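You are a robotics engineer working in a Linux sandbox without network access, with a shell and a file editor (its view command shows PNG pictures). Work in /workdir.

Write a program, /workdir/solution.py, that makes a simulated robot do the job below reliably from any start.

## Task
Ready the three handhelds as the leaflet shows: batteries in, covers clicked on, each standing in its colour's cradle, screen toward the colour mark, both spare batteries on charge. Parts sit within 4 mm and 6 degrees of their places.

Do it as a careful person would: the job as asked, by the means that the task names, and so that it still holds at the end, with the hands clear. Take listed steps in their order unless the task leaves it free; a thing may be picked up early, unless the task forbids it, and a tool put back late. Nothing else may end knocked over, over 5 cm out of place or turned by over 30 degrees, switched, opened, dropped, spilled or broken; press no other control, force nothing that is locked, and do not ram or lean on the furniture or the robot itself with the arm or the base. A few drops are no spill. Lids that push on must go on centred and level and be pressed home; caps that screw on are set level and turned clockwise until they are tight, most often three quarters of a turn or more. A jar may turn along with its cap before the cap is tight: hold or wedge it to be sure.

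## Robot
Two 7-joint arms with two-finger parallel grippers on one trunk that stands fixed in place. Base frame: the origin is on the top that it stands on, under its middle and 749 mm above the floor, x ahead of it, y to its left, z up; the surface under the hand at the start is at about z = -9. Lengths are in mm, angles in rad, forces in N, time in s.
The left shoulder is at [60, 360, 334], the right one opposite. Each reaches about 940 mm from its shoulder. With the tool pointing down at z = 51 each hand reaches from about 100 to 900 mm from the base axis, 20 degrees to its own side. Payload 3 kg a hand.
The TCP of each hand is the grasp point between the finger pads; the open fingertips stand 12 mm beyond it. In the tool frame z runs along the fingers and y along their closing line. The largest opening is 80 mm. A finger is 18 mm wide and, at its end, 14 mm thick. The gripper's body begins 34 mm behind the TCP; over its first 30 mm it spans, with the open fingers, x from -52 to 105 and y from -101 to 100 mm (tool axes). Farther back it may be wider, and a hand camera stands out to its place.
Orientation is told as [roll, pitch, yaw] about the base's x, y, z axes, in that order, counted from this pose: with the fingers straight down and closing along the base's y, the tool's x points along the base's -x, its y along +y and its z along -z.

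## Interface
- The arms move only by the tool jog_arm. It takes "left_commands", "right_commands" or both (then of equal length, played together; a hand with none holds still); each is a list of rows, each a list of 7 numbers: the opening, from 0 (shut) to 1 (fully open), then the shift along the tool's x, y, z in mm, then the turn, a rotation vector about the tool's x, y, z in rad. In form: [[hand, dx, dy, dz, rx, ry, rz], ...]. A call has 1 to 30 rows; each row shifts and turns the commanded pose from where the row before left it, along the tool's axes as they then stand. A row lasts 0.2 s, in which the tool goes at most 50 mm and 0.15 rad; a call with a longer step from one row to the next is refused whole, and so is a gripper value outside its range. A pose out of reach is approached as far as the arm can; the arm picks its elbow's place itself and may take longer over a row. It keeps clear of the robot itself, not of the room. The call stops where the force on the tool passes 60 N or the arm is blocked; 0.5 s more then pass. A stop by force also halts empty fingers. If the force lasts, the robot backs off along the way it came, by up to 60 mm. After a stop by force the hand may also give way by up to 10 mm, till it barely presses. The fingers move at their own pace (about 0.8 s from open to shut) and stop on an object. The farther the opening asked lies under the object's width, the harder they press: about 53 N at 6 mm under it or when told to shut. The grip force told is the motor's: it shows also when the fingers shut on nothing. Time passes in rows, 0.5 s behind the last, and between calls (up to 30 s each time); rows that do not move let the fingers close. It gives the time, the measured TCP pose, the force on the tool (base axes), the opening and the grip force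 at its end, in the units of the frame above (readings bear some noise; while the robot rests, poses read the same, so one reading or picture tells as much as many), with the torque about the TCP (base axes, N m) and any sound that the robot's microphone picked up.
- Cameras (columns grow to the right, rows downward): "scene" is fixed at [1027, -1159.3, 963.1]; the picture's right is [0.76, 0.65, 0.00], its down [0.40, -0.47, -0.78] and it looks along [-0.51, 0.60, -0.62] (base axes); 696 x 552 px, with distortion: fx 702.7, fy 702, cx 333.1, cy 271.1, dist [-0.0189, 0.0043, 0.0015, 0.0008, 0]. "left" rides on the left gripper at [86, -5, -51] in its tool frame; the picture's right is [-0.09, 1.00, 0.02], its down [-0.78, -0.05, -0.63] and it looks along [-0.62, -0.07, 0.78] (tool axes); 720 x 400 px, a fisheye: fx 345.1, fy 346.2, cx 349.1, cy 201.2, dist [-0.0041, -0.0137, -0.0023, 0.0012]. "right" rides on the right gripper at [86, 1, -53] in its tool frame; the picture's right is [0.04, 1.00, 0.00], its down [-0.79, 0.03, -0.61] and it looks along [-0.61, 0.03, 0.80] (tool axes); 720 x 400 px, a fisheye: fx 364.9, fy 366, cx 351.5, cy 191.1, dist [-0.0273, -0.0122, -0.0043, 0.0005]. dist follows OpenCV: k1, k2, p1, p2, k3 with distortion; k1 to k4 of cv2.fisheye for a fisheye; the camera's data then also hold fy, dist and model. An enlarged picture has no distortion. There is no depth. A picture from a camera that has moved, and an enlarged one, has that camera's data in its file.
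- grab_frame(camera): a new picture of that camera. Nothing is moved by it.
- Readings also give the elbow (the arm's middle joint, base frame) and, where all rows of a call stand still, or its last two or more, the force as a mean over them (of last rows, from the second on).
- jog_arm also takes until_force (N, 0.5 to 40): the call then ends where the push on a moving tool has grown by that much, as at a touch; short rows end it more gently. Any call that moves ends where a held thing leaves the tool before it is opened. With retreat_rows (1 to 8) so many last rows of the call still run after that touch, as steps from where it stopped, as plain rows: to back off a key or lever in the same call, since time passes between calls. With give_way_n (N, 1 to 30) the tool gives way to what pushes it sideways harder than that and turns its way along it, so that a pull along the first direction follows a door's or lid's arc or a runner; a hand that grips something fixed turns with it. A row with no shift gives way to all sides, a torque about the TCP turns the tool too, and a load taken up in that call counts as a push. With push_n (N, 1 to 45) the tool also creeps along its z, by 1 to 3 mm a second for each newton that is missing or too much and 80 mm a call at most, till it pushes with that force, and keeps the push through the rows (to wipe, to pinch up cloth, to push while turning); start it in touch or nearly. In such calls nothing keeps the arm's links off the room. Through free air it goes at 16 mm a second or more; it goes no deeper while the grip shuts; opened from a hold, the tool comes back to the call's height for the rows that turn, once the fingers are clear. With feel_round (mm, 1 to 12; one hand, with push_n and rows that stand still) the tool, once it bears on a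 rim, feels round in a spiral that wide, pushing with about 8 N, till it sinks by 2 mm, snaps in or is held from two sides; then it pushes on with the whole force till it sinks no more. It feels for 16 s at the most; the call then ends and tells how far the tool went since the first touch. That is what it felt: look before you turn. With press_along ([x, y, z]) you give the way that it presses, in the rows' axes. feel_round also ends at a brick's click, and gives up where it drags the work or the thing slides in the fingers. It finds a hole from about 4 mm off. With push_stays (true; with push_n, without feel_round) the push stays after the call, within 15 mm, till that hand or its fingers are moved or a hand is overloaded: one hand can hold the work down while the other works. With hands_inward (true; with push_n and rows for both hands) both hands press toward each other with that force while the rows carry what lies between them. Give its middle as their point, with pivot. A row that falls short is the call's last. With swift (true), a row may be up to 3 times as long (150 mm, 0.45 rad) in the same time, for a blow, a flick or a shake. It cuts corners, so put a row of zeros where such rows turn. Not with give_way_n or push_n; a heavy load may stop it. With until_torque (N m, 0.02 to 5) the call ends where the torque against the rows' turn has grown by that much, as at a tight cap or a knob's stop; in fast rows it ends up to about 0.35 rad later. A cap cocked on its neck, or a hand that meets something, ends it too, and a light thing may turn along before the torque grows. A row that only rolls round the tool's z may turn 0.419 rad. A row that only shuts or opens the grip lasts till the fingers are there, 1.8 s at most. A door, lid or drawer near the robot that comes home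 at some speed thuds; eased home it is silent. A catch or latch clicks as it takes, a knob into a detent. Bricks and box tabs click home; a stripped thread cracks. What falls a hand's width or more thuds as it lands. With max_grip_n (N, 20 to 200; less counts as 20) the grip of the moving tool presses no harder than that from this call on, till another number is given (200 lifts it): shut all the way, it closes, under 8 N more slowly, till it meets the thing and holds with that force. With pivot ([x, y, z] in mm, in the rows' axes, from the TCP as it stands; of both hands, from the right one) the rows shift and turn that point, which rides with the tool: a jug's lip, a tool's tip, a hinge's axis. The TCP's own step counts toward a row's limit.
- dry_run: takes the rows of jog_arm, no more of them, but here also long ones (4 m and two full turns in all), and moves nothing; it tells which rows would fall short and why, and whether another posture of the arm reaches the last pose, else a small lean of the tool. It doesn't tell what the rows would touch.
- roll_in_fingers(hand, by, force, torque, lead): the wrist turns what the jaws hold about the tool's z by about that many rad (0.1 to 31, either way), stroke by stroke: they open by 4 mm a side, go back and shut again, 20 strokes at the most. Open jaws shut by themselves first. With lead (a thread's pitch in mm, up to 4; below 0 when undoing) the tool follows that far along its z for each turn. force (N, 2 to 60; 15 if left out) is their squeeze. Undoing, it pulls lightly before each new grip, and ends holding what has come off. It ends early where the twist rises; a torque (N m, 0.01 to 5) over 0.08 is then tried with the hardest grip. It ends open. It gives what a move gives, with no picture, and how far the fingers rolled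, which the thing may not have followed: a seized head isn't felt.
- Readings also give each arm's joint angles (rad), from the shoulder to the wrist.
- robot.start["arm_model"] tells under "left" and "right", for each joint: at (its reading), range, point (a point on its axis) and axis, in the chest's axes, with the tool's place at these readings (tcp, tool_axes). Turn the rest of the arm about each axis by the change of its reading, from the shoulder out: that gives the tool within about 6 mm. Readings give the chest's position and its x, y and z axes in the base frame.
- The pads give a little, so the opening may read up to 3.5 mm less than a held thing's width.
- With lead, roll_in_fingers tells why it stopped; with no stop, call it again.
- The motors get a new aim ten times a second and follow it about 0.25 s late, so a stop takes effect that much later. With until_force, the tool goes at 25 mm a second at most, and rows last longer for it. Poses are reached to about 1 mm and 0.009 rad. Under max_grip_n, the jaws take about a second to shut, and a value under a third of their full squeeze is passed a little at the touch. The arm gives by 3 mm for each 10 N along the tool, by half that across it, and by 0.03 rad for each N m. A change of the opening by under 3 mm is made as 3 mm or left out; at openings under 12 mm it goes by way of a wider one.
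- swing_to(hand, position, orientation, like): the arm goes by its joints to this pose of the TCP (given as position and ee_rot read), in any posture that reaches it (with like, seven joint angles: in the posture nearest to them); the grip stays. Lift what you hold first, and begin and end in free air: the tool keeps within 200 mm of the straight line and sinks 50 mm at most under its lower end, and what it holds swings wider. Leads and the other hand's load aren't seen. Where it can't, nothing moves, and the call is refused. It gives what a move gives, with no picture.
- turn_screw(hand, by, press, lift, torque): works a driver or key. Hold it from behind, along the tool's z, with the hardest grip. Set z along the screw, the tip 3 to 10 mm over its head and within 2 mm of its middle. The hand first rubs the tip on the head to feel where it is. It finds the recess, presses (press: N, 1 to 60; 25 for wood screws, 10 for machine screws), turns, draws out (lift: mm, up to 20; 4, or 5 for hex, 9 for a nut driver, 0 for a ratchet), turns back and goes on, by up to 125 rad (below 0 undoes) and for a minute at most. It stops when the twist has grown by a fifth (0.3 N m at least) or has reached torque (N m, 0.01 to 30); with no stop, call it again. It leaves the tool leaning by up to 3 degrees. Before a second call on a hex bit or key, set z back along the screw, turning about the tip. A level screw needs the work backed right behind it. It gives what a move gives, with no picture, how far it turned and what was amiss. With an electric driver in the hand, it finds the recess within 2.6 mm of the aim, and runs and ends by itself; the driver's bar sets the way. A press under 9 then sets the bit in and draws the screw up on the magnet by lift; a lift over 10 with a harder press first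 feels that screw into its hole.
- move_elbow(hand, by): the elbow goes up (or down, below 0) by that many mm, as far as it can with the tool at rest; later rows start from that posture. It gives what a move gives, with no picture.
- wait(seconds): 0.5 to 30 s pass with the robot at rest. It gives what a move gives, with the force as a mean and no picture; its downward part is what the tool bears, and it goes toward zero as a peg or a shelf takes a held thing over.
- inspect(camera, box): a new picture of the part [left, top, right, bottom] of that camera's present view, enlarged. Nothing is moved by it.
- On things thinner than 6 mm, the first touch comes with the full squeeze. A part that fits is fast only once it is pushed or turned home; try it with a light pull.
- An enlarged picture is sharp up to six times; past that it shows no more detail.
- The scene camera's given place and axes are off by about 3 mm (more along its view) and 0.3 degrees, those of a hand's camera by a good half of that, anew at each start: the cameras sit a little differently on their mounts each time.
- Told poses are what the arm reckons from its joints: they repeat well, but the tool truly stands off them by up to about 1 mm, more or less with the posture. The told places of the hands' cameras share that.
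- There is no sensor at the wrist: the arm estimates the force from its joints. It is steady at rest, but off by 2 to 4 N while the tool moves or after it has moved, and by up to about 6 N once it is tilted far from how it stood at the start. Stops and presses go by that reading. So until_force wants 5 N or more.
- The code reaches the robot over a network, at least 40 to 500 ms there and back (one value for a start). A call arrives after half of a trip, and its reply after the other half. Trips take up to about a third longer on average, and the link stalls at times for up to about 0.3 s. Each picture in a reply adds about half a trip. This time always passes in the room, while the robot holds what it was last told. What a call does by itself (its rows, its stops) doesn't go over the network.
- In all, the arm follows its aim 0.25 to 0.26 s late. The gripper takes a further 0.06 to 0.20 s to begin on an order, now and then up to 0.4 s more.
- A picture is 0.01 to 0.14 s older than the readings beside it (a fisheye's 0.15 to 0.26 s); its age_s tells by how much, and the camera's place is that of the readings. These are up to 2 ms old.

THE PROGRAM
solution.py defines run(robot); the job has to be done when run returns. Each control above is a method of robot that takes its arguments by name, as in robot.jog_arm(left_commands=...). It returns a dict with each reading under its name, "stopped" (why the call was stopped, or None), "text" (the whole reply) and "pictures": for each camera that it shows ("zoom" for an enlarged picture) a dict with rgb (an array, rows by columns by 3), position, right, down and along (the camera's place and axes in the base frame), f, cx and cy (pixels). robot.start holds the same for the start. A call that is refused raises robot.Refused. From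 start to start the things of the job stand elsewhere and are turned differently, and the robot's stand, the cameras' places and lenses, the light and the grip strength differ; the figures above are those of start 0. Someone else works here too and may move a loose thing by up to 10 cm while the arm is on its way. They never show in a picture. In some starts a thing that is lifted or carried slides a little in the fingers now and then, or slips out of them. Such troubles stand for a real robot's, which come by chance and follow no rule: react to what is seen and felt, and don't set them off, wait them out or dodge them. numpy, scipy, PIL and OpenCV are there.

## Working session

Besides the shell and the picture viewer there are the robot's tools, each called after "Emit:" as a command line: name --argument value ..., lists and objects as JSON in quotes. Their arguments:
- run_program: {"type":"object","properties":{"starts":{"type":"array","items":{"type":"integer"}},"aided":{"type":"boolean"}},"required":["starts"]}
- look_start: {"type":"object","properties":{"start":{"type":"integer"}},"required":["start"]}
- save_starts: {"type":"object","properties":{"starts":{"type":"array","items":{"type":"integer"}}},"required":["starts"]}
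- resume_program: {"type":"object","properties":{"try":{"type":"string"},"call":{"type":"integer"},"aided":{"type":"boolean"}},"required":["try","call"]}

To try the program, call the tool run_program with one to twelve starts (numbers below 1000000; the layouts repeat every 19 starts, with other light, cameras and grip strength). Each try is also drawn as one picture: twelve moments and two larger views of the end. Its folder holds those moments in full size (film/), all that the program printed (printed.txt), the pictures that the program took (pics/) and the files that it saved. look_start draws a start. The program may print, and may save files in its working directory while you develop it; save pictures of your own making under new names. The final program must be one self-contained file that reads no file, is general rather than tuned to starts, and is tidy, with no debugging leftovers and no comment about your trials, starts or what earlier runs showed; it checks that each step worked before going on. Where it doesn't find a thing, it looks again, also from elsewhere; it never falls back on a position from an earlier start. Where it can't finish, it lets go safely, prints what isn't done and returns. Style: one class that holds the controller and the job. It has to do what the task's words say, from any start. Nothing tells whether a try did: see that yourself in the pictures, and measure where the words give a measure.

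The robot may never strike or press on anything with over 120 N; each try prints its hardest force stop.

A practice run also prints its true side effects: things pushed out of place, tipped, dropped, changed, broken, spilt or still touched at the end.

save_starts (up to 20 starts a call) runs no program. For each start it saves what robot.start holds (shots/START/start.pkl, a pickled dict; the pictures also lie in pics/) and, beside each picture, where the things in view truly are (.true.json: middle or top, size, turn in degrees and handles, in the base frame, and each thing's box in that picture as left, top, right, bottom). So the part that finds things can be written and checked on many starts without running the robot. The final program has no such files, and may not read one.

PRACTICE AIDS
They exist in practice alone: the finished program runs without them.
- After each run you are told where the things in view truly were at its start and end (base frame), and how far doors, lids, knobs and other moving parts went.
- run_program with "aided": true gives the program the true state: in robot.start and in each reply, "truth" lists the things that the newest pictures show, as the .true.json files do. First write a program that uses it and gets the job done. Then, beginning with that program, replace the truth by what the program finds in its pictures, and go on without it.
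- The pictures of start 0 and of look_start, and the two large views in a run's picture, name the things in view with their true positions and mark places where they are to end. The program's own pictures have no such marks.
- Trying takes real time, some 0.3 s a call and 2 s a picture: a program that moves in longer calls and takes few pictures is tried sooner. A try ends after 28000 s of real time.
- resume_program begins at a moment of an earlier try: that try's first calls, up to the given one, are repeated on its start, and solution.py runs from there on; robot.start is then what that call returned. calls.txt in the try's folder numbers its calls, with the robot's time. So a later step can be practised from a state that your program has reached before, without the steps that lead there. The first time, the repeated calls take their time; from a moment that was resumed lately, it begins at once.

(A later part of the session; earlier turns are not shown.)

```bash
cd /workdir && cat src/f_arm.py
```

```text
class Setback(Exception):
    """A step didn't work; it may be tried again after a fresh look."""


class HandheldJob:
    """The controller of both arms, and the job that they do."""

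    def __init__(self, robot):
        self.robot = robot
        self.reading = dict(robot.start)
        self.lenses = robot.start["pictures"]
        self.limits = {hand: np.add(robot.start["arm_model"][hand]["range"], (0.07, -0.07)) for hand in SIDE}
        self.aim = {hand: self.tool(hand) for hand in SIDE}
        self.opening = {hand: FULL_OPENING for hand in SIDE}
        self.mount = {hand: inverse(self.tool(hand)) @ camera_pose(self.lenses[hand]) for hand in SIDE}
        self.mount_error = {camera: np.eye(4) for camera in self.lenses}
        self.table = -5.0  # its height, until the dock has been measured
        self.dock = new_thing("dock")
        for colour, y in zip(BODY_COLOURS, CRADLES):
            self.dock.shape += shape_of("marks", colour, y)
        self.parts, self.steps = [], []
        self.walls, self.leaflet = [], []
        self.parking = {hand: FOLDED[1] for hand in SIDE}
        self.shunned = {hand: [] for hand in SIDE}  # tool poses that an arm has failed to reach
        self.snapped = False
        self.random = np.random.default_rng(0)

    # ------------------------------------------------------------ moving the arms

    def call(self, control, **arguments):
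        reply = getattr(self.robot, control)(**arguments)
        self.reading.update(reply)
        self.snapped |= any(sound in str(reply.get("heard")) for sound in ("snap", "click"))
        extra = [l for l in reply["text"].splitlines() if l.split(":")[0] not in self.robot.start and "joints allow" not in l and "mean force" not in l and "stops so far" not in l and "as much as was asked" not in l]; extra and log(f"    t={reply['clock']}", control, extra)  # DEV
        return reply

    def tool(self, hand):
        rotation = Rotation.from_euler("xyz", self.reading[hand + "_ee_rot"]).as_matrix() @ DOWN
        return frame(self.reading[hand + "_position"], rotation)

    def joints(self, hand):
        return np.array(self.reading[hand + "_joint angles"])

    def force(self, hand):
        return np.array(self.reading[hand + "_force"])

    def held(self, *hands):
        return next((part for part in self.parts if part.hand in hands), None)

    def loose_parts(self):
        return [part for part in self.parts if part.found and not part.done and not part.hand]

    def glide(self, hand, *targets, step=25.0, rest=0, **options):
        """Moves the commanded pose along straight lines. Returns why it was stopped, or None."""
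        rows, poses = [], [self.aim[hand]]
        for target in targets:
            begin = poses[-1]
            distance, angle = gap(begin, target)
            count = int(max(1, np.ceil(distance / step), np.ceil(angle / 0.12)))
            twist = rotvec(begin[:3, :3].T @ target[:3, :3])
            for share in np.arange(1, count + 1) / count:
                poses.append(frame(begin[:3, 3] + share * (target[:3, 3] - begin[:3, 3]),
                                   begin[:3, :3] @ spin(share * twist)))
        poses += [poses[-1]] * rest
        for before, after in zip(poses, poses[1:]):
            change = inverse(before) @ after
            rows.append([self.opening[hand] / FULL_OPENING, *change[:3, 3].tolist(), *rotvec(change[:3, :3]).tolist()])
        for first in range(0, len(rows), 30):
            reply = self.call("jog_arm", **{hand + "_commands": rows[first:first + 30]}, **options)
            path = poses[first:first + 31]
            self.aim[hand] = self.point_reached(hand, path) if reply["stopped"] else path[-1]
            if reply["stopped"]:
                return reply["stopped"]
            if "out of reach" in reply["text"] and np.dot(gap(path[-1], self.tool(hand)), (1, 100)) > 4:
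                self.aim[hand] = self.tool(hand)
                self.shunned[hand].append(poses[-1])
                raise Setback(f"the {hand} arm falls short")
        return None

    def point_reached(self, hand, poses):
        """The commanded pose after a stop: the point of the path that is nearest to the tool."""
        here, nearest = self.tool(hand)[:3, 3], []
        for before, after in zip(poses, poses[1:]):
            way = after[:3, 3] - before[:3, 3]
            share = np.clip((here - before[:3, 3]) @ way / (way @ way + 1e-9), 0, 1)
            nearest.append(frame(before[:3, 3] + share * way, (after if share > 0.5 else before)[:3, :3]))
        return min(nearest, key=lambda pose: np.linalg.norm(pose[:3, 3] - here))

    def grip(self, hand, opening, **options):
        self.opening[hand] = float(np.clip(opening, 0, FULL_OPENING))
        self.glide(hand, self.aim[hand], **options)
        return self.reading[hand + "_opening"]

    def swing(self, hand, goal):
        """Takes the arm to a posture on a way that is clear of the room and of the robot."""
        way = self.find_way(hand, goal)
        try:
            if not way:
                raise Setback(f"the {hand} arm finds no clear way")
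            for leg in zip(way, way[1:]):
                self.swing_leg(hand, *leg)
        except Setback:
            if not way or not self.reading["stopped"]:
                self.shunned[hand].append(tool_pose(hand, goal))
            raise

    def swing_leg(self, hand, begin, end):
        """Goes straight in the joints, in halves if the tool would stray or the robot refuses, and by jogging at last."""
        rotations, places = link_frames(hand, np.linspace(begin, end, 13))[-1]
        straying = np.linalg.norm(places - np.linspace(places[0], places[-1], 13), axis=1).max()
        reply = None
        if straying < 150 and places[:, 2].min() > min(places[0, 2], places[-1, 2]) - 35:
            orientation = Rotation.from_matrix(rotations[-1] @ DOWN).as_euler("xyz")
            with suppress(self.robot.Refused):
                reply = self.call("swing_to", hand=hand, position=places[-1].tolist(), orientation=orientation.tolist(),
                                  like=end.tolist())
            reply or log("   refused", hand, np.round([begin, end], 2).tolist())  # DEV
        if reply:
            stopped = reply["stopped"] or gap(tool_pose(hand, end), self.tool(hand))[0] > 8
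            self.aim[hand] = self.tool(hand) if stopped else tool_pose(hand, end)
        elif np.abs(end - begin).max() > 0.4:
            self.swing_leg(hand, begin, (begin + end) / 2)
            self.swing_leg(hand, (begin + end) / 2, end)
            return
        else:
            stopped = self.glide(hand, *map(frame, places[4::4], rotations[4::4]))
        if np.abs(self.joints(hand) - end).max() > 0.3: log("   posture off", np.round(end, 2), np.round(self.joints(hand), 2))  # DEV
        if stopped:
            raise Setback(f"the {hand} arm was stopped on its way")

    def park(self, hand):
        """Folds the arm up high over its own foot."""
        if np.abs(self.joints(hand) - self.parking[hand]).max() > 0.25:
            self.swing(hand, self.parking[hand])

    # ------------------------------------------------------------ keeping clear

    def obstacles(self, *ignored):
        """The room as blocks, with the parts that lie or stand in it."""
        blocks = [block(frame(), (-2e3, -2e3, -500), (2e3, 2e3, self.table)), *STAND, *self.walls, *self.leaflet]
        return blocks + self.hulls(*ignored)

    def obstacles_at(self, part, host):
        """The room for a hand that works on a part, with the part's host, if any, in full detail."""
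        return self.obstacles(part, host) + (blocks_of(host) if host else [])

    def hulls(self, *ignored):
        return [hull_of(thing) for thing in [self.dock, *self.parts]
                if thing.found and thing.hand is None and not among(thing, ignored)]

    def tool_balls(self, hand, opening, load=None):
        """Balls that cover the hand, in the tool's frame, with the part that it holds."""
        fingers = FINGER_BALLS + (0, opening / 2, 0, 0)
        balls = [fingers, fingers * (1, -1, 1, 1), PALM_BALLS * (1, SIDE[hand], 1, 1),
                 [(*carry(self.mount[hand], (0, 0, -12)), 21)]]
        if load is not None:
            balls.append(np.pad(points_of(load, load.in_hand), ((0, 0), (0, 1))))
        return np.vstack(balls)

    def body_balls(self, hand, joints, tool_balls):
        """Centres and radii of the balls of the arm and of the hand, for any number of postures."""
        sets = [balls * (1, SIDE[hand], 1, 1) for balls in LINK_BALLS] + [tool_balls]
        centres = [balls[:, :3] @ np.swapaxes(rotation, -1, -2) + origin[..., None, :]
                   for balls, (rotation, origin) in zip(sets, link_frames(hand, joints))]
        return np.concatenate(centres[:-1], -2), np.vstack(sets[:-1])[:, 3], centres[-1], tool_balls[:, 3]

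    def arm_gap(self, hand, joints, tool_balls, blocks, other_joints):
        """How far the links stay from the room, and the arm from where the robot would meet itself."""
        arm, arm_radii, tool, tool_radii = self.body_balls(hand, joints, tool_balls)
        other = self.body_balls(OTHER[hand], other_joints, np.array([(0, 0, -50, 115.0)]))
        other = np.vstack(other[::2]), np.concatenate(other[1::2])
        return np.minimum.reduce([
            clearance(arm[..., MOVING, :], arm_radii[MOVING], blocks),
            ball_gap(arm[..., MOVING, :], arm_radii[MOVING], *other) - 3,
            ball_gap(tool, tool_radii, *other) - 30,
            ball_gap(arm[..., UPPER, :], arm_radii[UPPER], tool, tool_radii) - 17,
            ball_gap(arm[..., COLUMN, :], arm_radii[COLUMN], arm[..., LOWER, :], arm_radii[LOWER]) - 27])

    def travel_gap(self, hand, joints):
        """How far the whole arm with its load stays from everything, as the other arm now stands."""
        blocks = self.obstacles()
        tool_balls = self.tool_balls(hand, self.reading[hand + "_opening"], self.held(hand))
        return np.minimum(self.arm_gap(hand, joints, tool_balls, blocks, self.joints(OTHER[hand])),
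                          clearance(*self.body_balls(hand, joints, tool_balls)[2:], blocks))

    def find_way(self, hand, goal):
        """A chain of postures to the goal whose legs, straight in the joints, are clear; empty if none is found.

        Chains grow from both ends, at first upward and then at random, until two of them can be joined.
        """
        ends, limits = np.array([self.joints(hand), goal]), self.limits[hand]
        places, rooms = link_frames(hand, ends)[-1][1], self.travel_gap(hand, ends)

        def farthest(begin, end):
            path = np.linspace(begin, end, 3 + int(30 * np.linalg.norm((end - begin) * LEVERS)))
            away = np.linalg.norm(link_frames(hand, path)[-1][1][:, None] - places, axis=2)
            blocked = self.travel_gap(hand, path) < np.minimum((rooms - 3 + 0.1 * away).min(1), 25)
            return path[max(blocked.argmax() - 3, 0)] if blocked.any() else end

        def detour(posture, upward):
            above = solve_arm(hand, raised(tool_pose(hand, posture), 70), limits) if upward else []
            if len(above):
                return above[np.linalg.norm(above - posture, axis=1).argmin()]
            relaxed = np.r_[posture[0], -0.3, 0, 2.2, 0, 1.24, posture[6]]
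            target = posture + self.random.random() * (relaxed - posture) + self.random.normal(0, 0.35, 7)
            return np.clip(target, *limits.T)

        trees = [[[end]] for end in ends]
        for attempt in range(400):
            own, others = trees[::1 - 2 * (attempt % 2)]
            chain = own[-1 if attempt < 7 else self.random.integers(len(own))]
            tip = farthest(chain[-1], detour(chain[-1], attempt < 7)) if attempt else chain[-1]
            if np.abs(tip - chain[-1]).max() > 0.05:
                chain = chain + [tip]
                own.append(chain)
            other = min(others, key=lambda other: np.linalg.norm((other[-1] - chain[-1]) * LEVERS))
            tip = farthest(other[-1], chain[-1])
            if tip is chain[-1]:
                way, *rest = (chain + other[::-1])[::1 - 2 * (attempt % 2)]
                way = [way]
                while rest:
                    skip = next((i for i in range(len(rest) - 1, 0, -1) if farthest(way[-1], rest[i]) is rest[i]), 0)
                    way, rest = way + [rest[skip]], rest[skip + 1:]
                return way
            if attempt >= 7 and np.abs(tip - other[-1]).max() > 0.15:
                others.append(other + [tip])
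        return []

    def postures(self, hand, poses, tool_balls, blocks):
        """Postures at the first of a chain of tool poses from which the arm can follow it, and their costs."""
        limits, onward = self.limits[hand], None
        for pose in reversed(poses):
            joints = solve_arm(hand, pose, limits)
            margin = np.minimum(joints - limits[:, 0], limits[:, 1] - joints)
            room = self.arm_gap(hand, joints, tool_balls, blocks, self.parking[OTHER[hand]])
            elbow = link_frames(hand, joints)[2][1][:, 2]
            costs = (1.5 * np.exp(-0.5 - margin / 0.12).sum(1) + 2.5 * np.exp(-room / 25) + np.clip(450 - elbow, 0, None) / 200
                     + 0.2 * np.abs(joints[:, [2, 4]]).sum(1) + 3 * np.clip((1.0, 0.3) - joints[:, [3, 5]], 0, 0.5).sum(1))
            costs[(room < 8) | (joints[:, 3] < 0.65)] = np.inf
            if onward is not None:
                jump = np.abs(joints[:, None] - onward[0]).max(2)
                costs += np.where(jump < 0.7, onward[1] + jump, np.inf).min(1)
            onward = joints[np.isfinite(costs)], costs[np.isfinite(costs)]
            if not len(onward[0]):
                break
        return onward[0], onward[1] / len(poses)

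    def go(self, hand, poses, blocks):
        """Parks the other arm and swings to the first of the poses, in a posture that reaches the others too."""
        self.park(OTHER[hand])
        joints, costs = self.postures(hand, poses, self.tool_balls(hand, 0), blocks)
        if not len(joints):
            raise Setback(f"the {hand} arm can't reach")
        costs = costs + 0.5 * np.linalg.norm(joints - self.joints(hand), axis=1)
        self.swing(hand, joints[(costs + 0.1 * np.clip(20 - self.travel_gap(hand, joints), 0, None)).argmin()])
```

```bash
cd /workdir && cat src/g_look.py src/h_plan.py
```

```text
    # ------------------------------------------------------------ looking

    def view(self, camera, points=None):
        """A new picture; with points, an enlarged one of the square around them."""
        lens = self.lenses[camera]
        if points is None:
            picture = self.robot.grab_frame(camera=camera)["pictures"][camera]
        else:
            size = np.array(lens["rgb"].shape[1::-1])
            pose = self.tool(camera) @ self.mount[camera] if camera in SIDE else camera_pose(lens)
            pixels = project(lens, pose, points)
            pixels = np.clip(pixels[(pixels > -1e3).all(1)] if pixels.max() > 0 else [size / 2], 0, size)
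            side = int(np.clip(np.ptp(pixels, axis=0).max() + 50, 120, size.min()))
            corner = np.clip((pixels.min(0) + pixels.max(0) - side) / 2, 0, size - side).astype(int)
            picture = self.robot.inspect(camera=camera, box=np.r_[corner, corner + side].tolist())["pictures"]["zoom"]
        return new_view(picture, camera_pose(picture) @ self.mount_error[camera], self.robot_blocks())

    def robot_blocks(self):
        """The robot and what it holds, as blocks that hide things from the cameras."""
        blocks = list(STAND)
        for hand in SIDE:
            tool, half = self.tool(hand), self.reading[hand + "_opening"] / 2
            centres, radii, _, _ = self.body_balls(hand, self.joints(hand), FINGER_BALLS)
            blocks += [(frame(centre), np.full(3, 0.85 * radius)) for centre, radius in zip(centres, radii)]
            blocks.append(block(tool, (-22, -102, -100), (22, 102, -33)))
            for finger in (tool, tool @ frame(rotation=turn(2, np.pi))):
                blocks += [block(finger, (-10, half - 3, -7), (10, half + 16, 11)),
                           block(finger, (-11, half + 4, -34), (11, half + 28, -4))]
        return blocks

    def look_at(self, point, distance, hands=tuple(SIDE), yaws=(0, 1.57, -1.57), tilts=(0.5, 0.1)):
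        """Takes a hand's camera to a place from which it sees the point. Returns that hand."""
        options, blocks = [], self.obstacles()
        for hand, yaw, tilt in itertools.product(hands, yaws, tilts):
            rotation = self.dock.pose[:3, :3] @ turn(2, yaw) @ turn(1, tilt) @ DOWN
            pose = frame(point - rotation @ carry(self.mount[hand], (0, -0.08 * distance, distance)), rotation)
            cost = self.reach_cost(hand, [pose], self.tool_balls(hand, FULL_OPENING, self.held(hand)), blocks, 30)
            options.append((cost + np.dot(gap(pose, self.tool(hand)), (0.001, 0.3)) - tilt, hand, pose))
        cost, hand, pose = min(options, key=lambda option: option[0])
        if not np.isfinite(cost):
            raise Setback("no hand can look there")
        self.go(hand, [pose], blocks)
        self.call("wait", seconds=0.8)
        return hand

    def get_bearings(self):
        """Finds the dock, and from it the table's height, the things' size and the limits of the room."""
        for hand in SIDE:
            self.glide(hand, raised(self.aim[hand], max(420 - self.aim[hand][2, 3], 1)))
        self.find_dock()
        pose = self.dock.pose
        self.walls = [block(pose, (330, -2e3, -100), (900, 2e3, 2e3)),
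                      *(block(pose, (-900, near, -100), (900, far, 340)) for near, far in ((-2e3, -850), (850, 2e3)))]
        self.leaflet = [block(pose @ frame((45, 0, 0), turn(1, 0.55)), (0, -450, 0), (150, 450, 380))]  # until measured
        for hand in SIDE:
            room = clearance(link_frames(hand, FOLDED)[-1][1][:, None], 0, self.walls)
            self.parking[hand] = FOLDED[np.minimum(room, 160).argmax()]
        for hand in sorted(SIDE, key=lambda hand: -SIDE[hand] * middle_of(self.dock)[1]):
            self.look_at((pose[0, 3] - 170, pose[1, 3] - 250 * SIDE[hand], 0), 400, [hand])
            self.calibrate(hand)
        self.measure_dock()
        self.measure_leaflet()

    def find_dock(self):
        def views():
            for picture in self.lenses.values():
                yield new_view(picture, camera_pose(picture))
            for hand in SIDE:
                yield self.view(hand)
                self.park(hand)
                yield self.view(hand)
                yield self.view("scene")

        for view in views():
            for pose in spot(self.dock, view, frame((0, 0, self.table)), (400, 0), 700, 2):
                dock = fit(altered(self.dock, pose=pose), [view], (10, 10, 0, 0, 0, 0.1, 0.05), (10, 6, 4, 3))
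                log(f"dock {dock.pose[:3, 3].round(1)} s {dock.scale:.3f} sup {dock.support:.2f} cov {dock.coverage:.2f}")  # DEV
                if dock.support > 0.5 and dock.coverage > 0.6:
                    self.dock.pose, self.dock.scale, self.dock.found = dock.pose, dock.scale, True
                    return
        raise Setback("the dock is nowhere to be seen")

    def calibrate(self, hand):
        """Corrects the place of a hand's camera by where it sees the open fingertips."""
        view = altered(self.view(hand), camera=self.mount[hand], blocks=[])
        tips = fit(new_thing("fingertips", pose=frame()), [view], (4, 4, 4, 0, 0, 0, 0), (7, 5, 3, 1.5, 0.7))
        log(f"tips {hand} {tips.pose[:3, 3].round(2)} sup {tips.support:.2f} cov {tips.coverage:.2f}")  # DEV
        if tips.support > 0.7 and tips.coverage > 0.35:
            self.mount_error[hand] = inverse(self.mount[hand]) @ inverse(tips.pose) @ self.mount[hand]
            self.mount[hand] = self.mount[hand] @ self.mount_error[hand]

    def measure_dock(self):
        views, hands = [], tuple(SIDE)
        for y in (-165, 45):
            hands = [self.look_at(carry(self.dock.pose, (0, y, DOCK_TOP)), 210, hands, (0,), (0.3,))]
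            views.append(self.view(hands[0], points_of(self.dock, self.dock.pose)))
        dock = fit(self.dock, views, (10, 10, 8, 0, 0, 0.03, 0.03), (14, 10, 6, 4, 2, 1, 0.7))
        log(f"dock {dock.pose[:3, 3].round(1)} s {dock.scale:.4f} sup {dock.support:.2f} cov {dock.coverage:.2f}")  # DEV
        if dock.support < 0.6:
            raise Setback("the dock doesn't look as expected")
        self.dock.pose, self.dock.scale, self.table = dock.pose, dock.scale, dock.pose[2, 3]
        view = self.view("scene", points_of(dock, dock.pose))
        seen = fit(dock, [view], (15, 15, 10, 0, 0, 0.01, 0), (20, 14, 10, 6, 4, 2))
        log(f"scene off {(seen.pose - dock.pose)[:3, 3].round(1)} sup {seen.support:.2f} cov {seen.coverage:.2f}")  # DEV
        if seen.support > 0.6 and seen.coverage > 0.4:
            self.mount_error["scene"] = inverse(view.camera) @ dock.pose @ inverse(seen.pose) @ view.camera
        low, high = bounds(dock)
        self.walls.append(block(dock.pose, (-12, low[1] - 20, 0), (12, high[1] + 20, 8)))  # its screw lugs

    def measure_leaflet(self):
        """Finds the plane and the extent of the leaflet's print from two pictures taken side by side."""
        dock = self.dock.pose
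        nominal = dock @ frame((130, 600, 0), turn(1, -0.96) @ turn(2, -np.pi / 2))
        for y in (-50, -200, 100):
            hand = self.look_at(carry(dock, (200, y, 130)), 470, yaws=(0,), tilts=(0.0, -0.2, 0.2))
            views = [self.view(hand)]
            self.glide(hand, self.aim[hand] @ frame((0, -40 * SIDE[hand], 0)), rest=5)
            points = stereo_points(views + [self.view(hand)], nominal, (1200, 520))
            local = carry(inverse(dock), points)
            points = points[(local[:, 0] > 50) & (local[:, 0] < 450) & (local[:, 2] > 25) & (local[:, 2] < 380)]
            if len(points) < 60:
                continue
            triples = self.random.choice(points, (200, 3))
            normals = unit(np.cross(triples[:, 1] - triples[:, 0], triples[:, 2] - triples[:, 0]))
            near = np.abs(np.einsum("tpi,ti->tp", points - triples[:, :1], normals)) < 6
            points = points[near[(near.sum(1) * np.abs(normals).max(1).round(3).astype(bool)).argmax()]]
            points = points[(np.linalg.norm(points[:, None] - points, axis=2) < 50).sum(1) > 3]
            if len(points) < 50:
                continue
            normal = np.linalg.svd(points - points.mean(0), full_matrices=False)[2][2]
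            normal *= np.sign(normal[2])
            along = unit(np.cross((0, 0, 1), normal))
            sheet = frame(points.mean(0), np.c_[along, np.cross(normal, along), normal])
            local = carry(inverse(sheet), points)
            low, high = local.min(0) - 30, local.max(0) + 30
            self.leaflet = [block(sheet, (low[0], -500, -200), (high[0], high[1], 3))]
            log("leaflet", len(points), normal.round(2), carry(sheet, [(x, v, 0) for v in ((self.table - sheet[2, 3]) / sheet[2, 1], high[1]) for x in (low[0], high[0])]).round().tolist())  # DEV
            return

    def search(self, view, middle, radius):
        """Looks for the missing parts in a view, within a square of the table."""
        for name in dict.fromkeys(part.name for part in self.parts if not part.found):
            missing = [part for part in self.parts if part.name == name and not part.found]
            model, fits = missing[0], []
            for pose in spot(model, view, frame((0, 0, self.table)), middle, radius, 2 * len(missing) + 4):
                if self.room_around(model, pose) > -9:
                    fits.append(fit(altered(model, pose=pose), [view], ON_TABLE, (8, 5, 3, 2), self.hulls()))
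            for seen in sorted(fits, key=lambda seen: -seen.support * seen.coverage):
                log(f"  spot {name} {middle_of(seen).round()} sup {seen.support:.2f} cov {seen.coverage:.2f}") if seen.support > 0.45 and self.room_around(model, seen.pose) > -4 else None  # DEV
                if missing and seen.support > 0.7 and seen.coverage > 0.7 and self.room_around(model, seen.pose) > -4:
                    part = missing.pop(0)
                    part.pose, part.found = seen.pose, True

    def room_around(self, part, pose):
        """How far a part at a pose on the table would stay from everything else."""
        points = points_of(part, pose, 12)
        points[:, 2] = self.table + 11
        return clearance(points, 0, self.obstacles(part)[1:])

    def find_missing(self):
        """Looks over the table until all parts are found: first where they were, then widely, then closely."""
        places = [(middle_of(part), 330) for part in self.parts if not part.found and part.pose is not None]
        places += [(carry(self.dock.pose, (-140, y, 0)), 470) for y in (-60, -420, 300)]
        places += [(carry(self.dock.pose, (x, y, 0)), 330) for y in range(-650, 560, 240) for x in (-340, -130, 80)]
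        for (middle, distance), camera in itertools.product(places, ("scene", "hand")):
            if all(part.found for part in self.parts):
                return
            middle, radius = np.array((*middle[:2], self.table)), 0.6 * distance
            with suppress(Setback):
                if camera == "hand":
                    camera = self.look_at(middle, distance, [hand for hand in SIDE if not self.held(OTHER[hand])])
                log("search", camera, middle.round())  # DEV
                self.search(self.view(camera, circle(middle, radius)), middle, radius + 60)
        self.parts = [part for part in self.parts if part.found]  # the job goes on without the others

    def measure(self, thing, view, spreads=SEEN_CLOSELY):
        """Updates the pose of a thing from a close view. Returns whether it is there."""
        blocks = self.hulls(thing) + [hull_of(part, 1.5) for part in self.parts if part.hand and part is not thing]
        for reaches in ((5, 3, 1.5, 0.8), (14, 10, 6, 3, 1.5, 0.8)):
            seen = fit(thing, [view], spreads, reaches, blocks)
            change = inverse(thing.pose) @ seen.pose; log(f"  see {thing.name} d {change[:3, 3].round(2)} r {(1000 * rotvec(change[:3, :3])).round()} sup {seen.support:.2f} cov {seen.coverage:.2f} [{dump(thing, seen, view, spreads, blocks)}]")  # DEV
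            if seen.support > 0.7 and seen.coverage > 0.1:
                thing.pose = seen.pose
                return True
        return False

    def measure_load(self, part, view):
        """Updates how a part sits in the fingers. Returns whether it was seen there."""
        part.pose = self.tool(part.hand) @ part.in_hand
        seen = self.measure(part, view, IN_FINGERS)
        part.in_hand = inverse(self.tool(part.hand)) @ part.pose
        return seen

    def confirm(self, part, hand):
        """Measures a part with the hand that hovers over it, and checks on its neighbours."""
        part.found = self.measure(part, self.view(hand, points_of(part, part.pose)))
        if not self.review(self.view(hand), middle_of(part), part):
            raise Setback(f"the {part.name} or a part near it has been moved")

    def review(self, view, middle, *ignored):
        """Checks that the loose parts around a point still lie where they did. Returns whether they all do."""
        loads = [hull_of(load, 3) for load in self.parts if load.hand]
        for part in self.loose_parts():
            if not among(part, ignored) and np.linalg.norm((middle_of(part) - middle)[:2]) < 260:
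                seen = fit(part, [view], ON_TABLE, (7, 4, 2), self.hulls(part) + loads)
                if seen.coverage > 0.7 and seen.support > 0.7:
                    part.pose = seen.pose
                elif seen.coverage > 0.5 and seen.support < 0.35:
                    log(f"  gone {part.name} sup {seen.support:.2f} cov {seen.coverage:.2f}")  # DEV
                    part.found = False
        return all(part.found for part in self.parts)

    # ------------------------------------------------------------ planning

    def reach_cost(self, hand, poses, balls, blocks, margin=1.0):
        """How awkward it is to take the tool through a chain of poses; infinite if it can't be done."""
        if any(np.dot(gap(pose, bad), (1, 150)) < 45 for pose in poses for bad in self.shunned[hand]):
            return np.inf
        centres = np.array([carry(pose, balls[:, :3]) for pose in poses])
        centres = np.vstack([centres, *np.linspace(centres[:-1], centres[1:], 8)])
        room = clearance(centres, balls[:, 3], blocks[1:]).min()
        if min(room, clearance(centres, balls[:, 3], blocks[:1]).min()) < margin:
            return np.inf
        return self.postures(hand, poses, balls, blocks)[1].min(initial=np.inf) + 1.5 * np.exp(-room / 4)

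    def opening_for(self, part, hand, grasp):
        """The opening that keeps the fingers farthest from a part and from its neighbours."""
        width, blocks = width_of(part, grasp), self.obstacles_at(part, part.host)[1:]

        def room(opening):
            balls = self.tool_balls(hand, opening)[:2 * len(FINGER_BALLS)]
            return min((opening - width) / 2, clearance(carry(part.pose @ grasp, balls[:, :3]), balls[:, 3], blocks))

        return max((width + extra for extra in (16, 11, 7, 4)), key=room)

    def pick_cost(self, part, hand, grasp):
        pose, balls = part.pose @ grasp, self.tool_balls(hand, self.opening_for(part, hand, grasp))
        return self.reach_cost(hand, [raised(pose, HOVER), pose], balls, self.obstacles_at(part, part.host) + blocks_of(part))

    def put_cost(self, part, hand, grasp, host, seat):
        """The cost of putting a part in a seat of a host; with no host, at a pose on the table."""
        pose = (host.pose @ seat if host else seat) @ grasp
        balls = self.tool_balls(hand, width_of(part, grasp) + 6)
        return self.reach_cost(hand, [raised(pose, HOVER), raised(pose, 3 * (host is self.dock))], balls,
                               self.obstacles_at(part, host), 0.3)

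    def ways_into(self, order, load=None):
        """The ways to fill an order with the load or else with any part, as cost, hand, grasp and seat."""
        ways = []
        for hand, grasp in [(load.hand, inverse(load.in_hand))] if load else itertools.product(SIDE, order.grasps):
            costs = [self.put_cost(load or order.parts[0], hand, grasp, order.host, seat) for seat in order.seats]
            if np.isfinite(min(costs)):
                ways.append((min(costs), hand, grasp, order.seats[np.argmin(costs)]))
        return ways

    def choose(self, orders):
        """The easiest way to fill one of the orders, as order, seat, part, hand and grasp; or None."""
        load, picks, best, least = self.held(*SIDE), {}, None, np.inf
        for order in orders:
            parts = [part for part in ([load] if load else self.loose_parts()) if among(part, order.parts)]
            for (cost, hand, grasp, seat), part in itertools.product(self.ways_into(order, load) if parts else [], parts):
                key = id(part), hand, grasp.tobytes()
                if key not in picks:
                    picks[key] = 0 if load else self.pick_cost(part, hand, grasp)
                cost += picks[key] + np.dot(gap(part.pose, order.host.pose @ seat), (0.001, 0.1))
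                if cost < least:
                    best, least = (order, seat, part, hand, grasp), cost
        log(f"choose cost {least:.2f}", best and (best[0].name, best[3], middle_of(best[2]).round()))  # DEV
        return best

    def make_room(self, orders):
        """Lays down a part that can't go in as it is held, moves one that lies badly, or else one that is in the way."""
        load, blocked, stuck = self.held(*SIDE), [], []
        for order in orders:
            ways = self.ways_into(order)
            needed = [part for part in self.loose_parts() if among(part, order.parts if ways else [order.host])]
            for part in [load] if load else needed:
                if self.relocate(part, [orders] + [step for step in self.steps if not among(order, step)]):
                    return
            stuck += needed
            blocked += [middle_of(part) for part in needed] + ([] if ways else [(order.host.pose @ order.seats[0])[:3, 3]])
        if not load and any(self.draw_out(part) for part in self.loose_parts() if among(part, stuck)):
            return
        nearness = [(np.linalg.norm(middle_of(part) - place), part) for part in self.loose_parts() for place in blocked]
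        neighbours = [part for distance, part in sorted(nearness, key=lambda pair: pair[0]) if 1 < distance < 180]
        if not any(self.relocate(part, avoided=blocked) for part in ([load] if load else neighbours)):
            raise Setback("no hand gets at the parts")

    def draw_out(self, part):
        """Slides a part that no hand can grasp toward more room. Returns whether it could."""
        fixtures, middle = self.obstacles(*self.loose_parts())[1:], carry(self.dock.pose, (-150, -60, 0))
        balls, ends = {hand: self.tool_balls(hand, 0) for hand in SIDE}, []

        def ease(shift):
            place = middle_of(part) + shift
            return (min(clearance(place[None], 0, fixtures), 170) - 0.2 * np.linalg.norm(place - middle)
                    + 2 * min(self.room_around(part, frame(shift) @ part.pose), 45))

        for shift in np.vstack([circle(0, distance, 24) for distance in (50, 90, 130)]):
            if all(self.room_around(part, frame(share * shift) @ part.pose) > 16 * share - 6 for share in np.linspace(0.2, 1, 6)):
                ends.append((ease(shift) - ease(0), shift))
        for gain, shift in sorted(ends, key=lambda end: -end[0])[:12]:
            ways = []
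            for hand, yaw, pitch in itertools.product(SIDE, np.arange(16) * np.pi / 8, (0, 0.45, 0.85) * int(gain > 15)):
                touch = touch_on(part, turn(2, yaw) @ turn(1, pitch) @ DOWN)
                poses = [raised(touch, HOVER), touch, frame(shift) @ touch]
                ways.append((self.reach_cost(hand, poses, balls[hand], self.obstacles(part), 3), hand, touch[:3, :3]))
            cost, hand, rotation = min(ways, key=lambda way: way[0], default=(np.inf, None, None))
            if np.isfinite(cost):
                self.slide(part, hand, rotation, shift)
                return True
        return False

    def prospect(self, part, orders):
        """A function that tells how hard it is to go on with one of the orders from wherever a part lies."""
        takes = {(hand, grasp.tobytes()): (cost, hand, grasp) for order in orders if among(part, order.parts)
                 for cost, hand, grasp, _ in self.ways_into(order)}.values()
        fills = [order for order in orders if order.host is part]

        def cost():
            costs = [cost + self.pick_cost(part, hand, grasp) for cost, hand, grasp in takes]
            costs += [way[0] for order in fills for way in self.ways_into(order)]
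            return min(costs, default=np.inf if fills else 0)

        return cost

    def free_spots(self, part, avoided):
        """Poses on the bare table before the dock, away from the avoided points, the roomy and near ones first."""
        spots, blocks = [], self.obstacles(part)[1:] + [(frame(point), np.full(3, 110)) for point in avoided]
        for x, y, yaw in itertools.product(range(-330, -90, 45), range(-480, 420, 45), np.arange(12) * np.pi / 6):
            pose = frame((*carry(self.dock.pose, (x, y, 0))[:2], self.table), turn(2, yaw))
            room = clearance(points_of(part, pose, 20), 0, blocks)
            if room > 15:
                distance, angle = gap(part.pose, pose)
                spots.append((distance / 400 + angle / 6 + 40 / room + self.random.random() / 2, pose))
        return [pose for _, pose in sorted(spots, key=lambda pair: pair[0])]

    def relocate(self, part, steps=([],), avoided=()):
        """Lays a part on a free spot that suits the first of the steps, and the others if it can. Returns whether it did."""
        if part.hand:
            holds = [(0.0, part.hand, inverse(part.in_hand))]
        else:
            holds = [(self.pick_cost(part, hand, grasp) + 0.05 * rank, hand, grasp)
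                     for rank, grasp in enumerate(carrying_grasps(part)) for hand in SIDE]
            holds = sorted((hold for hold in holds if np.isfinite(hold[0])), key=lambda hold: hold[0])[:4]
        now, *later = (self.prospect(part, [order for order in orders if order.host.found]) for orders in steps)
        before, plans = dict(vars(part)), []
        for pose in self.free_spots(part, avoided)[:400] if holds else []:
            part.pose, part.hand, part.host = pose, None, None
            onward = now()
            if np.isfinite(onward):
                costs = [cost + self.put_cost(part, hand, grasp, None, pose) for cost, hand, grasp in holds]
                if np.isfinite(min(costs)):
                    onward += sum(min(cost(), 5) for cost in later) / 2 + gap(before["pose"], pose)[0] / 1000
                    plans.append((min(costs) + onward, *holds[np.argmin(costs)][1:], pose))
            if len(plans) >= 15:
                break
        vars(part).update(before)
        if plans:
            _, hand, grasp, pose = min(plans, key=lambda plan: plan[0])
            log(f"relocate {part.name} {hand} {part.pose[:2, 3].round()} -> {pose[:2, 3].round()} cost {_:.2f}")  # DEV
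            if not part.hand:
                self.pick(part, hand, grasp)
            self.lay_down(part, pose)
        return bool(plans)
```

```bash
cd /workdir && cat src/i_handle.py src/j_job.py
```

```text
    # ------------------------------------------------------------ handling parts

    def lower(self, hand, goal, clear, tip=(0, 0, 0)):
        """Brings the tool down to clear mm over a pose. Returns the aim that puts a point of the tool exactly."""
        if self.glide(hand, raised(goal, clear + 12), raised(goal, clear + 6), rest=1, until_force=12):
            raise Setback(f"the {hand} hand met something")
        aim = frame((goal - self.tool(hand))[:3, :3] @ tip) @ goal
        if self.glide(hand, raised(aim, clear), until_force=12):
            raise Setback(f"the {hand} hand met something")
        log("    lower", (carry(self.tool(hand), tip) - carry(raised(goal, clear), tip)).round(2), (1000 * rotvec(self.tool(hand)[:3, :3] @ goal[:3, :3].T)).round())  # DEV
        return aim

    def rise(self, hand, height=HOVER):
        """Lifts the tool straight up, gently at first, and lets it come to rest."""
        self.glide(hand, *(raised(self.aim[hand], share * height) for share in (0.05, 0.15, 0.35, 1)), rest=3)

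    def check_grip(self, part):
        hand, width = part.hand, width_of(part, inverse(part.in_hand))
        part.pose = self.tool(hand) @ part.in_hand
        if self.reading[hand + "_opening"] < width - 8:
            part.hand, part.found = None, False
            raise Setback(f"the {part.name} isn't in the fingers")

    def pick(self, part, hand, grasp):
        log(f"pick {part.name} {hand} t={self.reading['clock']}")  # DEV
        self.go(hand, [raised(part.pose @ grasp, HOVER), part.pose @ grasp], self.obstacles(part))
        self.grip(hand, self.opening_for(part, hand, grasp), rest=2)
        self.confirm(part, hand)
        if not np.isfinite(self.pick_cost(part, hand, grasp)):
            raise Setback(f"the {part.name} can't be taken as planned")
        aim = self.lower(hand, part.pose @ grasp, bounds(part)[1][2])
        self.glide(hand, aim, step=3, until_force=10)
        if (self.tool(hand) - part.pose @ grasp)[2, 3] > 2.5:
            raise Setback(f"the fingers don't get down beside the {part.name}")
        opening = self.grip(hand, 0)
        log(f"    grip {opening} of {width_of(part, grasp):.1f}", (inverse(part.pose @ grasp) @ self.tool(hand))[:3, 3].round(2), self.force(hand))  # DEV
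        if not -5 < opening - width_of(part, grasp) < 2:
            part.found = False
            raise Setback(f"the fingers missed the {part.name}")
        part.host, part.hand, part.in_hand = None, hand, inverse(self.tool(hand)) @ part.pose
        self.rise(hand)
        self.check_grip(part)

    def release(self, part):
        hand, part.hand = part.hand, None
        part.pose = self.tool(hand) @ part.in_hand
        self.grip(hand, self.reading[hand + "_opening"] + 7)
        self.rise(hand)

    def lay_down(self, part, pose):
        hand = part.hand
        goal = pose @ inverse(part.in_hand)
        self.go(hand, [raised(goal, HOVER), goal], self.obstacles())
        self.call("wait", seconds=0.6)
        self.check_grip(part)
        seen = self.measure_load(part, self.view(hand, points_of(part, part.pose)))
        goal = pose @ inverse(part.in_hand)
        if not self.glide(hand, raised(goal, 6), until_force=10):
            self.glide(hand, raised(goal, -1.5), step=2, until_force=8)
        self.check_grip(part)
        if seen and (self.tool(hand) - goal)[2, 3] > 5:
            self.shunned[hand].append(goal)
            raise Setback(f"something lies under the {part.name}")
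        self.release(part)
        part.pose, part.found = pose, seen

    def slide(self, part, hand, rotation, shift):
        """Draws a part over the table under the shut fingertips."""
        log(f"slide {part.name} {hand} {middle_of(part).round()} by {shift.round()} t={self.reading['clock']}")  # DEV
        touch = touch_on(part, rotation)
        self.go(hand, [raised(touch, HOVER), touch, frame(shift) @ touch], self.obstacles(part))
        self.grip(hand, FULL_OPENING, rest=2)
        self.confirm(part, hand)
        touch = touch_on(part, rotation)
        self.grip(hand, 0)
        self.lower(hand, touch, 6)
        part.found = False
        if not self.glide(hand, raised(touch, -7), step=2, until_force=7):
            raise Setback(f"the fingers missed the {part.name}")
        pressing = raised(self.aim[hand], -3.5)
        self.glide(hand, pressing, rest=1)
        log("    pressing", self.force(hand), (self.tool(hand) - touch)[:3, 3].round(1))  # DEV
        self.glide(hand, frame(shift) @ pressing, until_force=20)
        log("    slid", self.force(hand), (self.tool(hand) - touch)[:3, 3].round(1))  # DEV
        part.pose = self.aim[hand] @ inverse(pressing) @ part.pose
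        self.rise(hand)
        self.grip(hand, FULL_OPENING, rest=2)
        self.search(self.view(hand), middle_of(part), 100)

    def align(self, part, host, seat):
        """Looks at a held part and at its host in one picture. Returns the tool pose that seats it."""
        hand, goal = part.hand, host.pose @ seat @ inverse(part.in_hand)
        if part.kind == "handheld":  # the dock is out of the camera's sight unless the hand nods
            balls = self.tool_balls(hand, self.reading[hand + "_opening"], part)
            for nod, height in itertools.product((0.55, 0.45, 0.35), (45, 70)):
                sight = raised(goal, height) @ frame(rotation=turn(1, nod))
                if np.isfinite(self.reach_cost(hand, [sight], balls, self.obstacles(), 10)):
                    self.glide(hand, raised(goal, HOVER) @ frame(rotation=turn(1, nod / 2)), sight)
                    log(f"    nod {nod} {height}")  # DEV
                    break
        self.call("wait", seconds=0.8)
        self.check_grip(part)
        around = points_of(part, host.pose @ seat)
        view = self.view(hand, np.vstack([points_of(part, part.pose), 2.5 * around - 1.5 * around.mean(0)]))
        if not self.measure_load(part, view):
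            self.relocate(part)
            raise Setback(f"the {part.name} has shifted in the fingers")
        if not self.measure(host, view) and host is not self.dock:
            host.found = False
            raise Setback(f"the {host.name} doesn't lie as expected")
        if not np.isfinite(self.put_cost(part, hand, inverse(part.in_hand), host, seat)):
            raise Setback(f"the {part.name} can't go in as it is held")
        return host.pose @ seat @ inverse(part.in_hand)

    def enter(self, part, host, seat, depth):
        """Lowers a held part into its seat, whose rim is depth mm above home, till it meets resistance."""
        hand, goal = part.hand, host.pose @ seat @ inverse(part.in_hand)
        self.go(hand, [raised(goal, HOVER), goal], self.obstacles(host))
        for offset in ((0, 0), (0, 0), (1, 0), (-1, 0), (0, 1), (0, -1)):
            goal = frame(host.pose[:3, :2] @ offset) @ self.align(part, host, seat)
            points = points_of(part, goal @ part.in_hand)
            tip = carry(inverse(goal), points[points[:, 2] < points[:, 2].min() + 2].mean(0))
            self.glide(hand, raised(goal, depth + 26))
            aim = self.lower(hand, goal, depth + 3, tip)
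            self.glide(hand, raised(aim, -2), step=2, until_force=9)
            log("    in", (carry(self.tool(hand), tip) - carry(goal, tip)).round(2), self.force(hand))  # DEV
            self.check_grip(part)
            if (self.tool(hand) - goal)[2, 3] < 0.8 * depth:
                return
            log("JAM")  # DEV
            self.glide(hand, raised(aim, HOVER))
        self.relocate(part)
        raise Setback(f"the {part.name} catches on the rim")

    def press(self, hand, force):
        """Pushes straight down until something snaps or the force is reached, and eases off."""
        begin, idle = self.aim[hand], min(self.force(hand)[2], 3)
        while not self.snapped and (begin - self.aim[hand])[2, 3] < 36:
            missing = force - (self.force(hand)[2] - idle)
            if missing < 4 or self.glide(hand, raised(self.aim[hand], -min(missing / 3.5, 7)), step=1.5, rest=1):
                break
        log("    press", (self.tool(hand) - begin)[:3, 3].round(1), self.force(hand), self.snapped)  # DEV
        self.glide(hand, raised(begin, (self.tool(hand) - begin)[2, 3]), step=5)

    def press_on_top(self, hand, part):
        """Presses a part home with the shut fingers."""
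        hover, opening = self.aim[hand], self.opening[hand]
        touch = touch_on(part, hover[:3, :3])
        self.grip(hand, 0)
        self.lower(hand, touch, 6)
        if self.glide(hand, raised(touch, -12), step=2, until_force=9):
            self.press(hand, 54)
        self.glide(hand, raised(self.aim[hand], 30), hover)
        self.grip(hand, opening, rest=2)

    def is_home(self, hand, part, host, seat):
        """Whether a new picture shows a part fully in its seat."""
        around = points_of(part, host.pose @ seat)
        view = self.view(hand, 2.5 * around - 1.5 * around.mean(0))
        if host is self.dock:
            seen = fit(part, [view], IN_SEAT, (5, 3, 1.5, 0.8), [hull_of(host, 1)])
        else:
            height = seat[2, 3] / host.scale
            whole = altered(host, attached=host.attached + shape_of(part.kind, z=height))
            whole = fit(whole, [view], SEEN_CLOSELY, (5, 3, 1.5, 0.8))
            host.pose = whole.pose if whole.support > 0.7 else host.pose
            model = altered(part, pose=host.pose @ frame(seat[:3, 3]), attached=shape_of(host.kind, host.colour, z=-height))
            seen = max((fit(altered(model, pose=raised(model.pose, proud)), [view], IN_SEAT, (3, 1.5, 0.8)) for proud in (0, 5)),
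                       key=lambda seen: seen.support)
        error = middle_of(altered(part, pose=seen.pose)) - around.mean(0)
        log(f"  home {error.round(2)} tilt {1000 * np.linalg.norm(seen.pose[2, :3] - (host.pose @ seat)[2, :3]):.0f} sup {seen.support:.2f} cov {seen.coverage:.2f} [{dump(part, seen, view, IN_SEAT, [])}]")  # DEV
        if seen.support > 0.6:
            part.pose = seen.pose
        return seen.support > 0.6 and error[2] < 2 and np.linalg.norm(error) < 4

    def insert(self, part, host, seat, depth):
        """Puts a held part into its seat, presses it home, lets go, and checks that it sits."""
        log(f"insert {part.name} t={self.reading['clock']}")  # DEV
        hand, self.snapped = part.hand, False
        self.enter(part, host, seat, depth)
        self.press(hand, 12 if host is self.dock else 50)
        if host is not self.dock and (self.tool(hand) @ part.in_hand - host.pose @ seat)[2, 3] < -7:
            host.found = False
            raise Setback(f"the {host.name} is no longer under the {part.name}")
        self.release(part)
        part.host = host
        if not self.is_home(hand, part, host, seat) or (part.kind == "cover" and not self.snapped):
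            self.snapped = False
            self.press_on_top(hand, part)
            if not self.is_home(hand, part, host, seat):
                raise Setback(f"the {part.name} isn't home")
        part.done = True
        if host is not self.dock:
            host.attached = host.attached + shape_of(part.kind, z=seat[2, 3] / host.scale)
            self.parts = [other for other in self.parts if other is not part]

    def recover(self):
        """After a setback: notes a lost part, takes a low hand clear, and looks at what lies around it."""
        for hand in SIDE:
            with suppress(Setback):
                if self.held(hand):
                    self.check_grip(self.held(hand))
            with suppress(Setback):
                if not self.held(hand) and self.opening[hand] == 0:
                    self.grip(hand, self.reading[hand + "_opening"] + 12)
                balls = self.tool_balls(hand, self.reading[hand + "_opening"], self.held(hand))
                room = clearance(carry(self.tool(hand), balls[:, :3]), balls[:, 3], self.obstacles()[:1] + self.hulls())
                if room < 35:
                    self.rise(hand)
                if room < 150:
                    middle = np.array((*self.tool(hand)[:2, 3], self.table))
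                    self.review(self.view("scene", circle(middle, 260)), middle)
                    self.review(self.view(hand), middle)

    # ------------------------------------------------------------ the job

    def list_steps(self):
        """Lists the parts, and the steps in their order. Each is a list of orders: a seat in a host, and the parts that may fill it."""
        scale = self.dock.scale
        handhelds = [new_thing("handheld", colour, scale) for colour in BODY_COLOURS]
        batteries = [new_thing("battery", scale=scale) for _ in range(5)]
        covers = [new_thing("cover", scale=scale) for _ in range(3)]
        self.parts = handhelds + batteries + covers
        upright, half_turn = turn(1, -np.pi / 2) @ turn(0, np.pi), frame(rotation=turn(2, np.pi))

        def order(name, parts, grasps, host, seats, depth):
            return SimpleNamespace(name=name, parts=parts, grasps=grasps(parts[0]), host=host, seats=seats, depth=depth * scale)

        def lying(height):
            return frame((0, 0, height * scale))

        def standing(part, y, turned=np.eye(4)):
            foot, thickness = bounds(part)[0][0], part.shape[0][6] * scale
            return frame(np.array((0, y, DOCK_SEAT)) * scale) @ turned @ frame((-thickness / 2, 0, -foot), upright)

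        self.steps = [
            [order(f"the {host.name}'s battery", batteries, level_grasps, host, [lying(BATTERY_SEAT)], 10) for host in handhelds],
            [order(f"the {host.name}'s cover", covers, level_grasps, host, [lying(COVER_SEAT), lying(COVER_SEAT) @ half_turn], 8)
             for host in handhelds],
            [order(f"the {part.name} in its cradle", [part], upright_grasps, self.dock, [standing(part, y)], 27)
             for part, y in zip(handhelds, CRADLES)],
            [order("a spare battery", batteries, upright_grasps, self.dock,
                   [standing(batteries[0], y), standing(batteries[0], y, half_turn)], 27) for y in SLOTS]]

    def advance(self, step):
        """Fills one order of a step, or moves a part so that one can be filled."""
        self.find_missing()
        import pickle; pickle.dump(({k: v for k, v in vars(self).items() if k not in ("robot", "lenses", "reading")}, {k: v for k, v in self.reading.items() if k != "pictures"}), open(f"state{int(self.reading['clock']):04d}.pkl", "wb"))  # DEV
        orders = [order for order in step if order.host.found]
        plan = self.choose(orders)
        if not plan:
            self.make_room(orders)
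            return
        order, seat, part, hand, grasp = plan
        if not part.hand:
            self.pick(part, hand, grasp)
        self.insert(part, order.host, seat, order.depth)
        step[:] = [other for other in step if other is not order]

    def persist(self, action, *arguments):
        """Does something, trying again after each setback until there have been too many in a row."""
        for _ in range(6):
            try:
                return action(*arguments)
            except (Setback, self.robot.Refused) as setback:
                log("SETBACK", setback)  # DEV
                reason = str(setback)
                self.recover()
        raise Setback(reason)

    def withdraw(self):
        """Sets down what a hand still holds, and takes both arms out of the way."""
        for hand in SIDE:
            with suppress(Setback):
                if self.held(hand):
                    self.relocate(self.held(hand))
            with suppress(Setback):
                if self.held(hand):
                    self.glide(hand, raised(self.aim[hand], self.table - self.aim[hand][2, 3]), until_force=8)
                    self.release(self.held(hand))
        for hand in SIDE:
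            with suppress(Setback):
                self.park(hand)

    def run(self):
        try:
            self.persist(self.get_bearings)
            self.list_steps()
            for step in self.steps:
                for _ in range(8 * len(step)):
                    if step:
                        self.persist(self.advance, step)
                if step:
                    raise Setback("moving the parts about doesn't help")
        except Setback as setback:
            left = [order.name for step in self.steps for order in step] or ["the whole job"]
            print(f"Stopped, as {setback}. Not done: {', '.join(left)}.")
        self.withdraw()


def run(robot):
    HandheldJob(robot).run()
```

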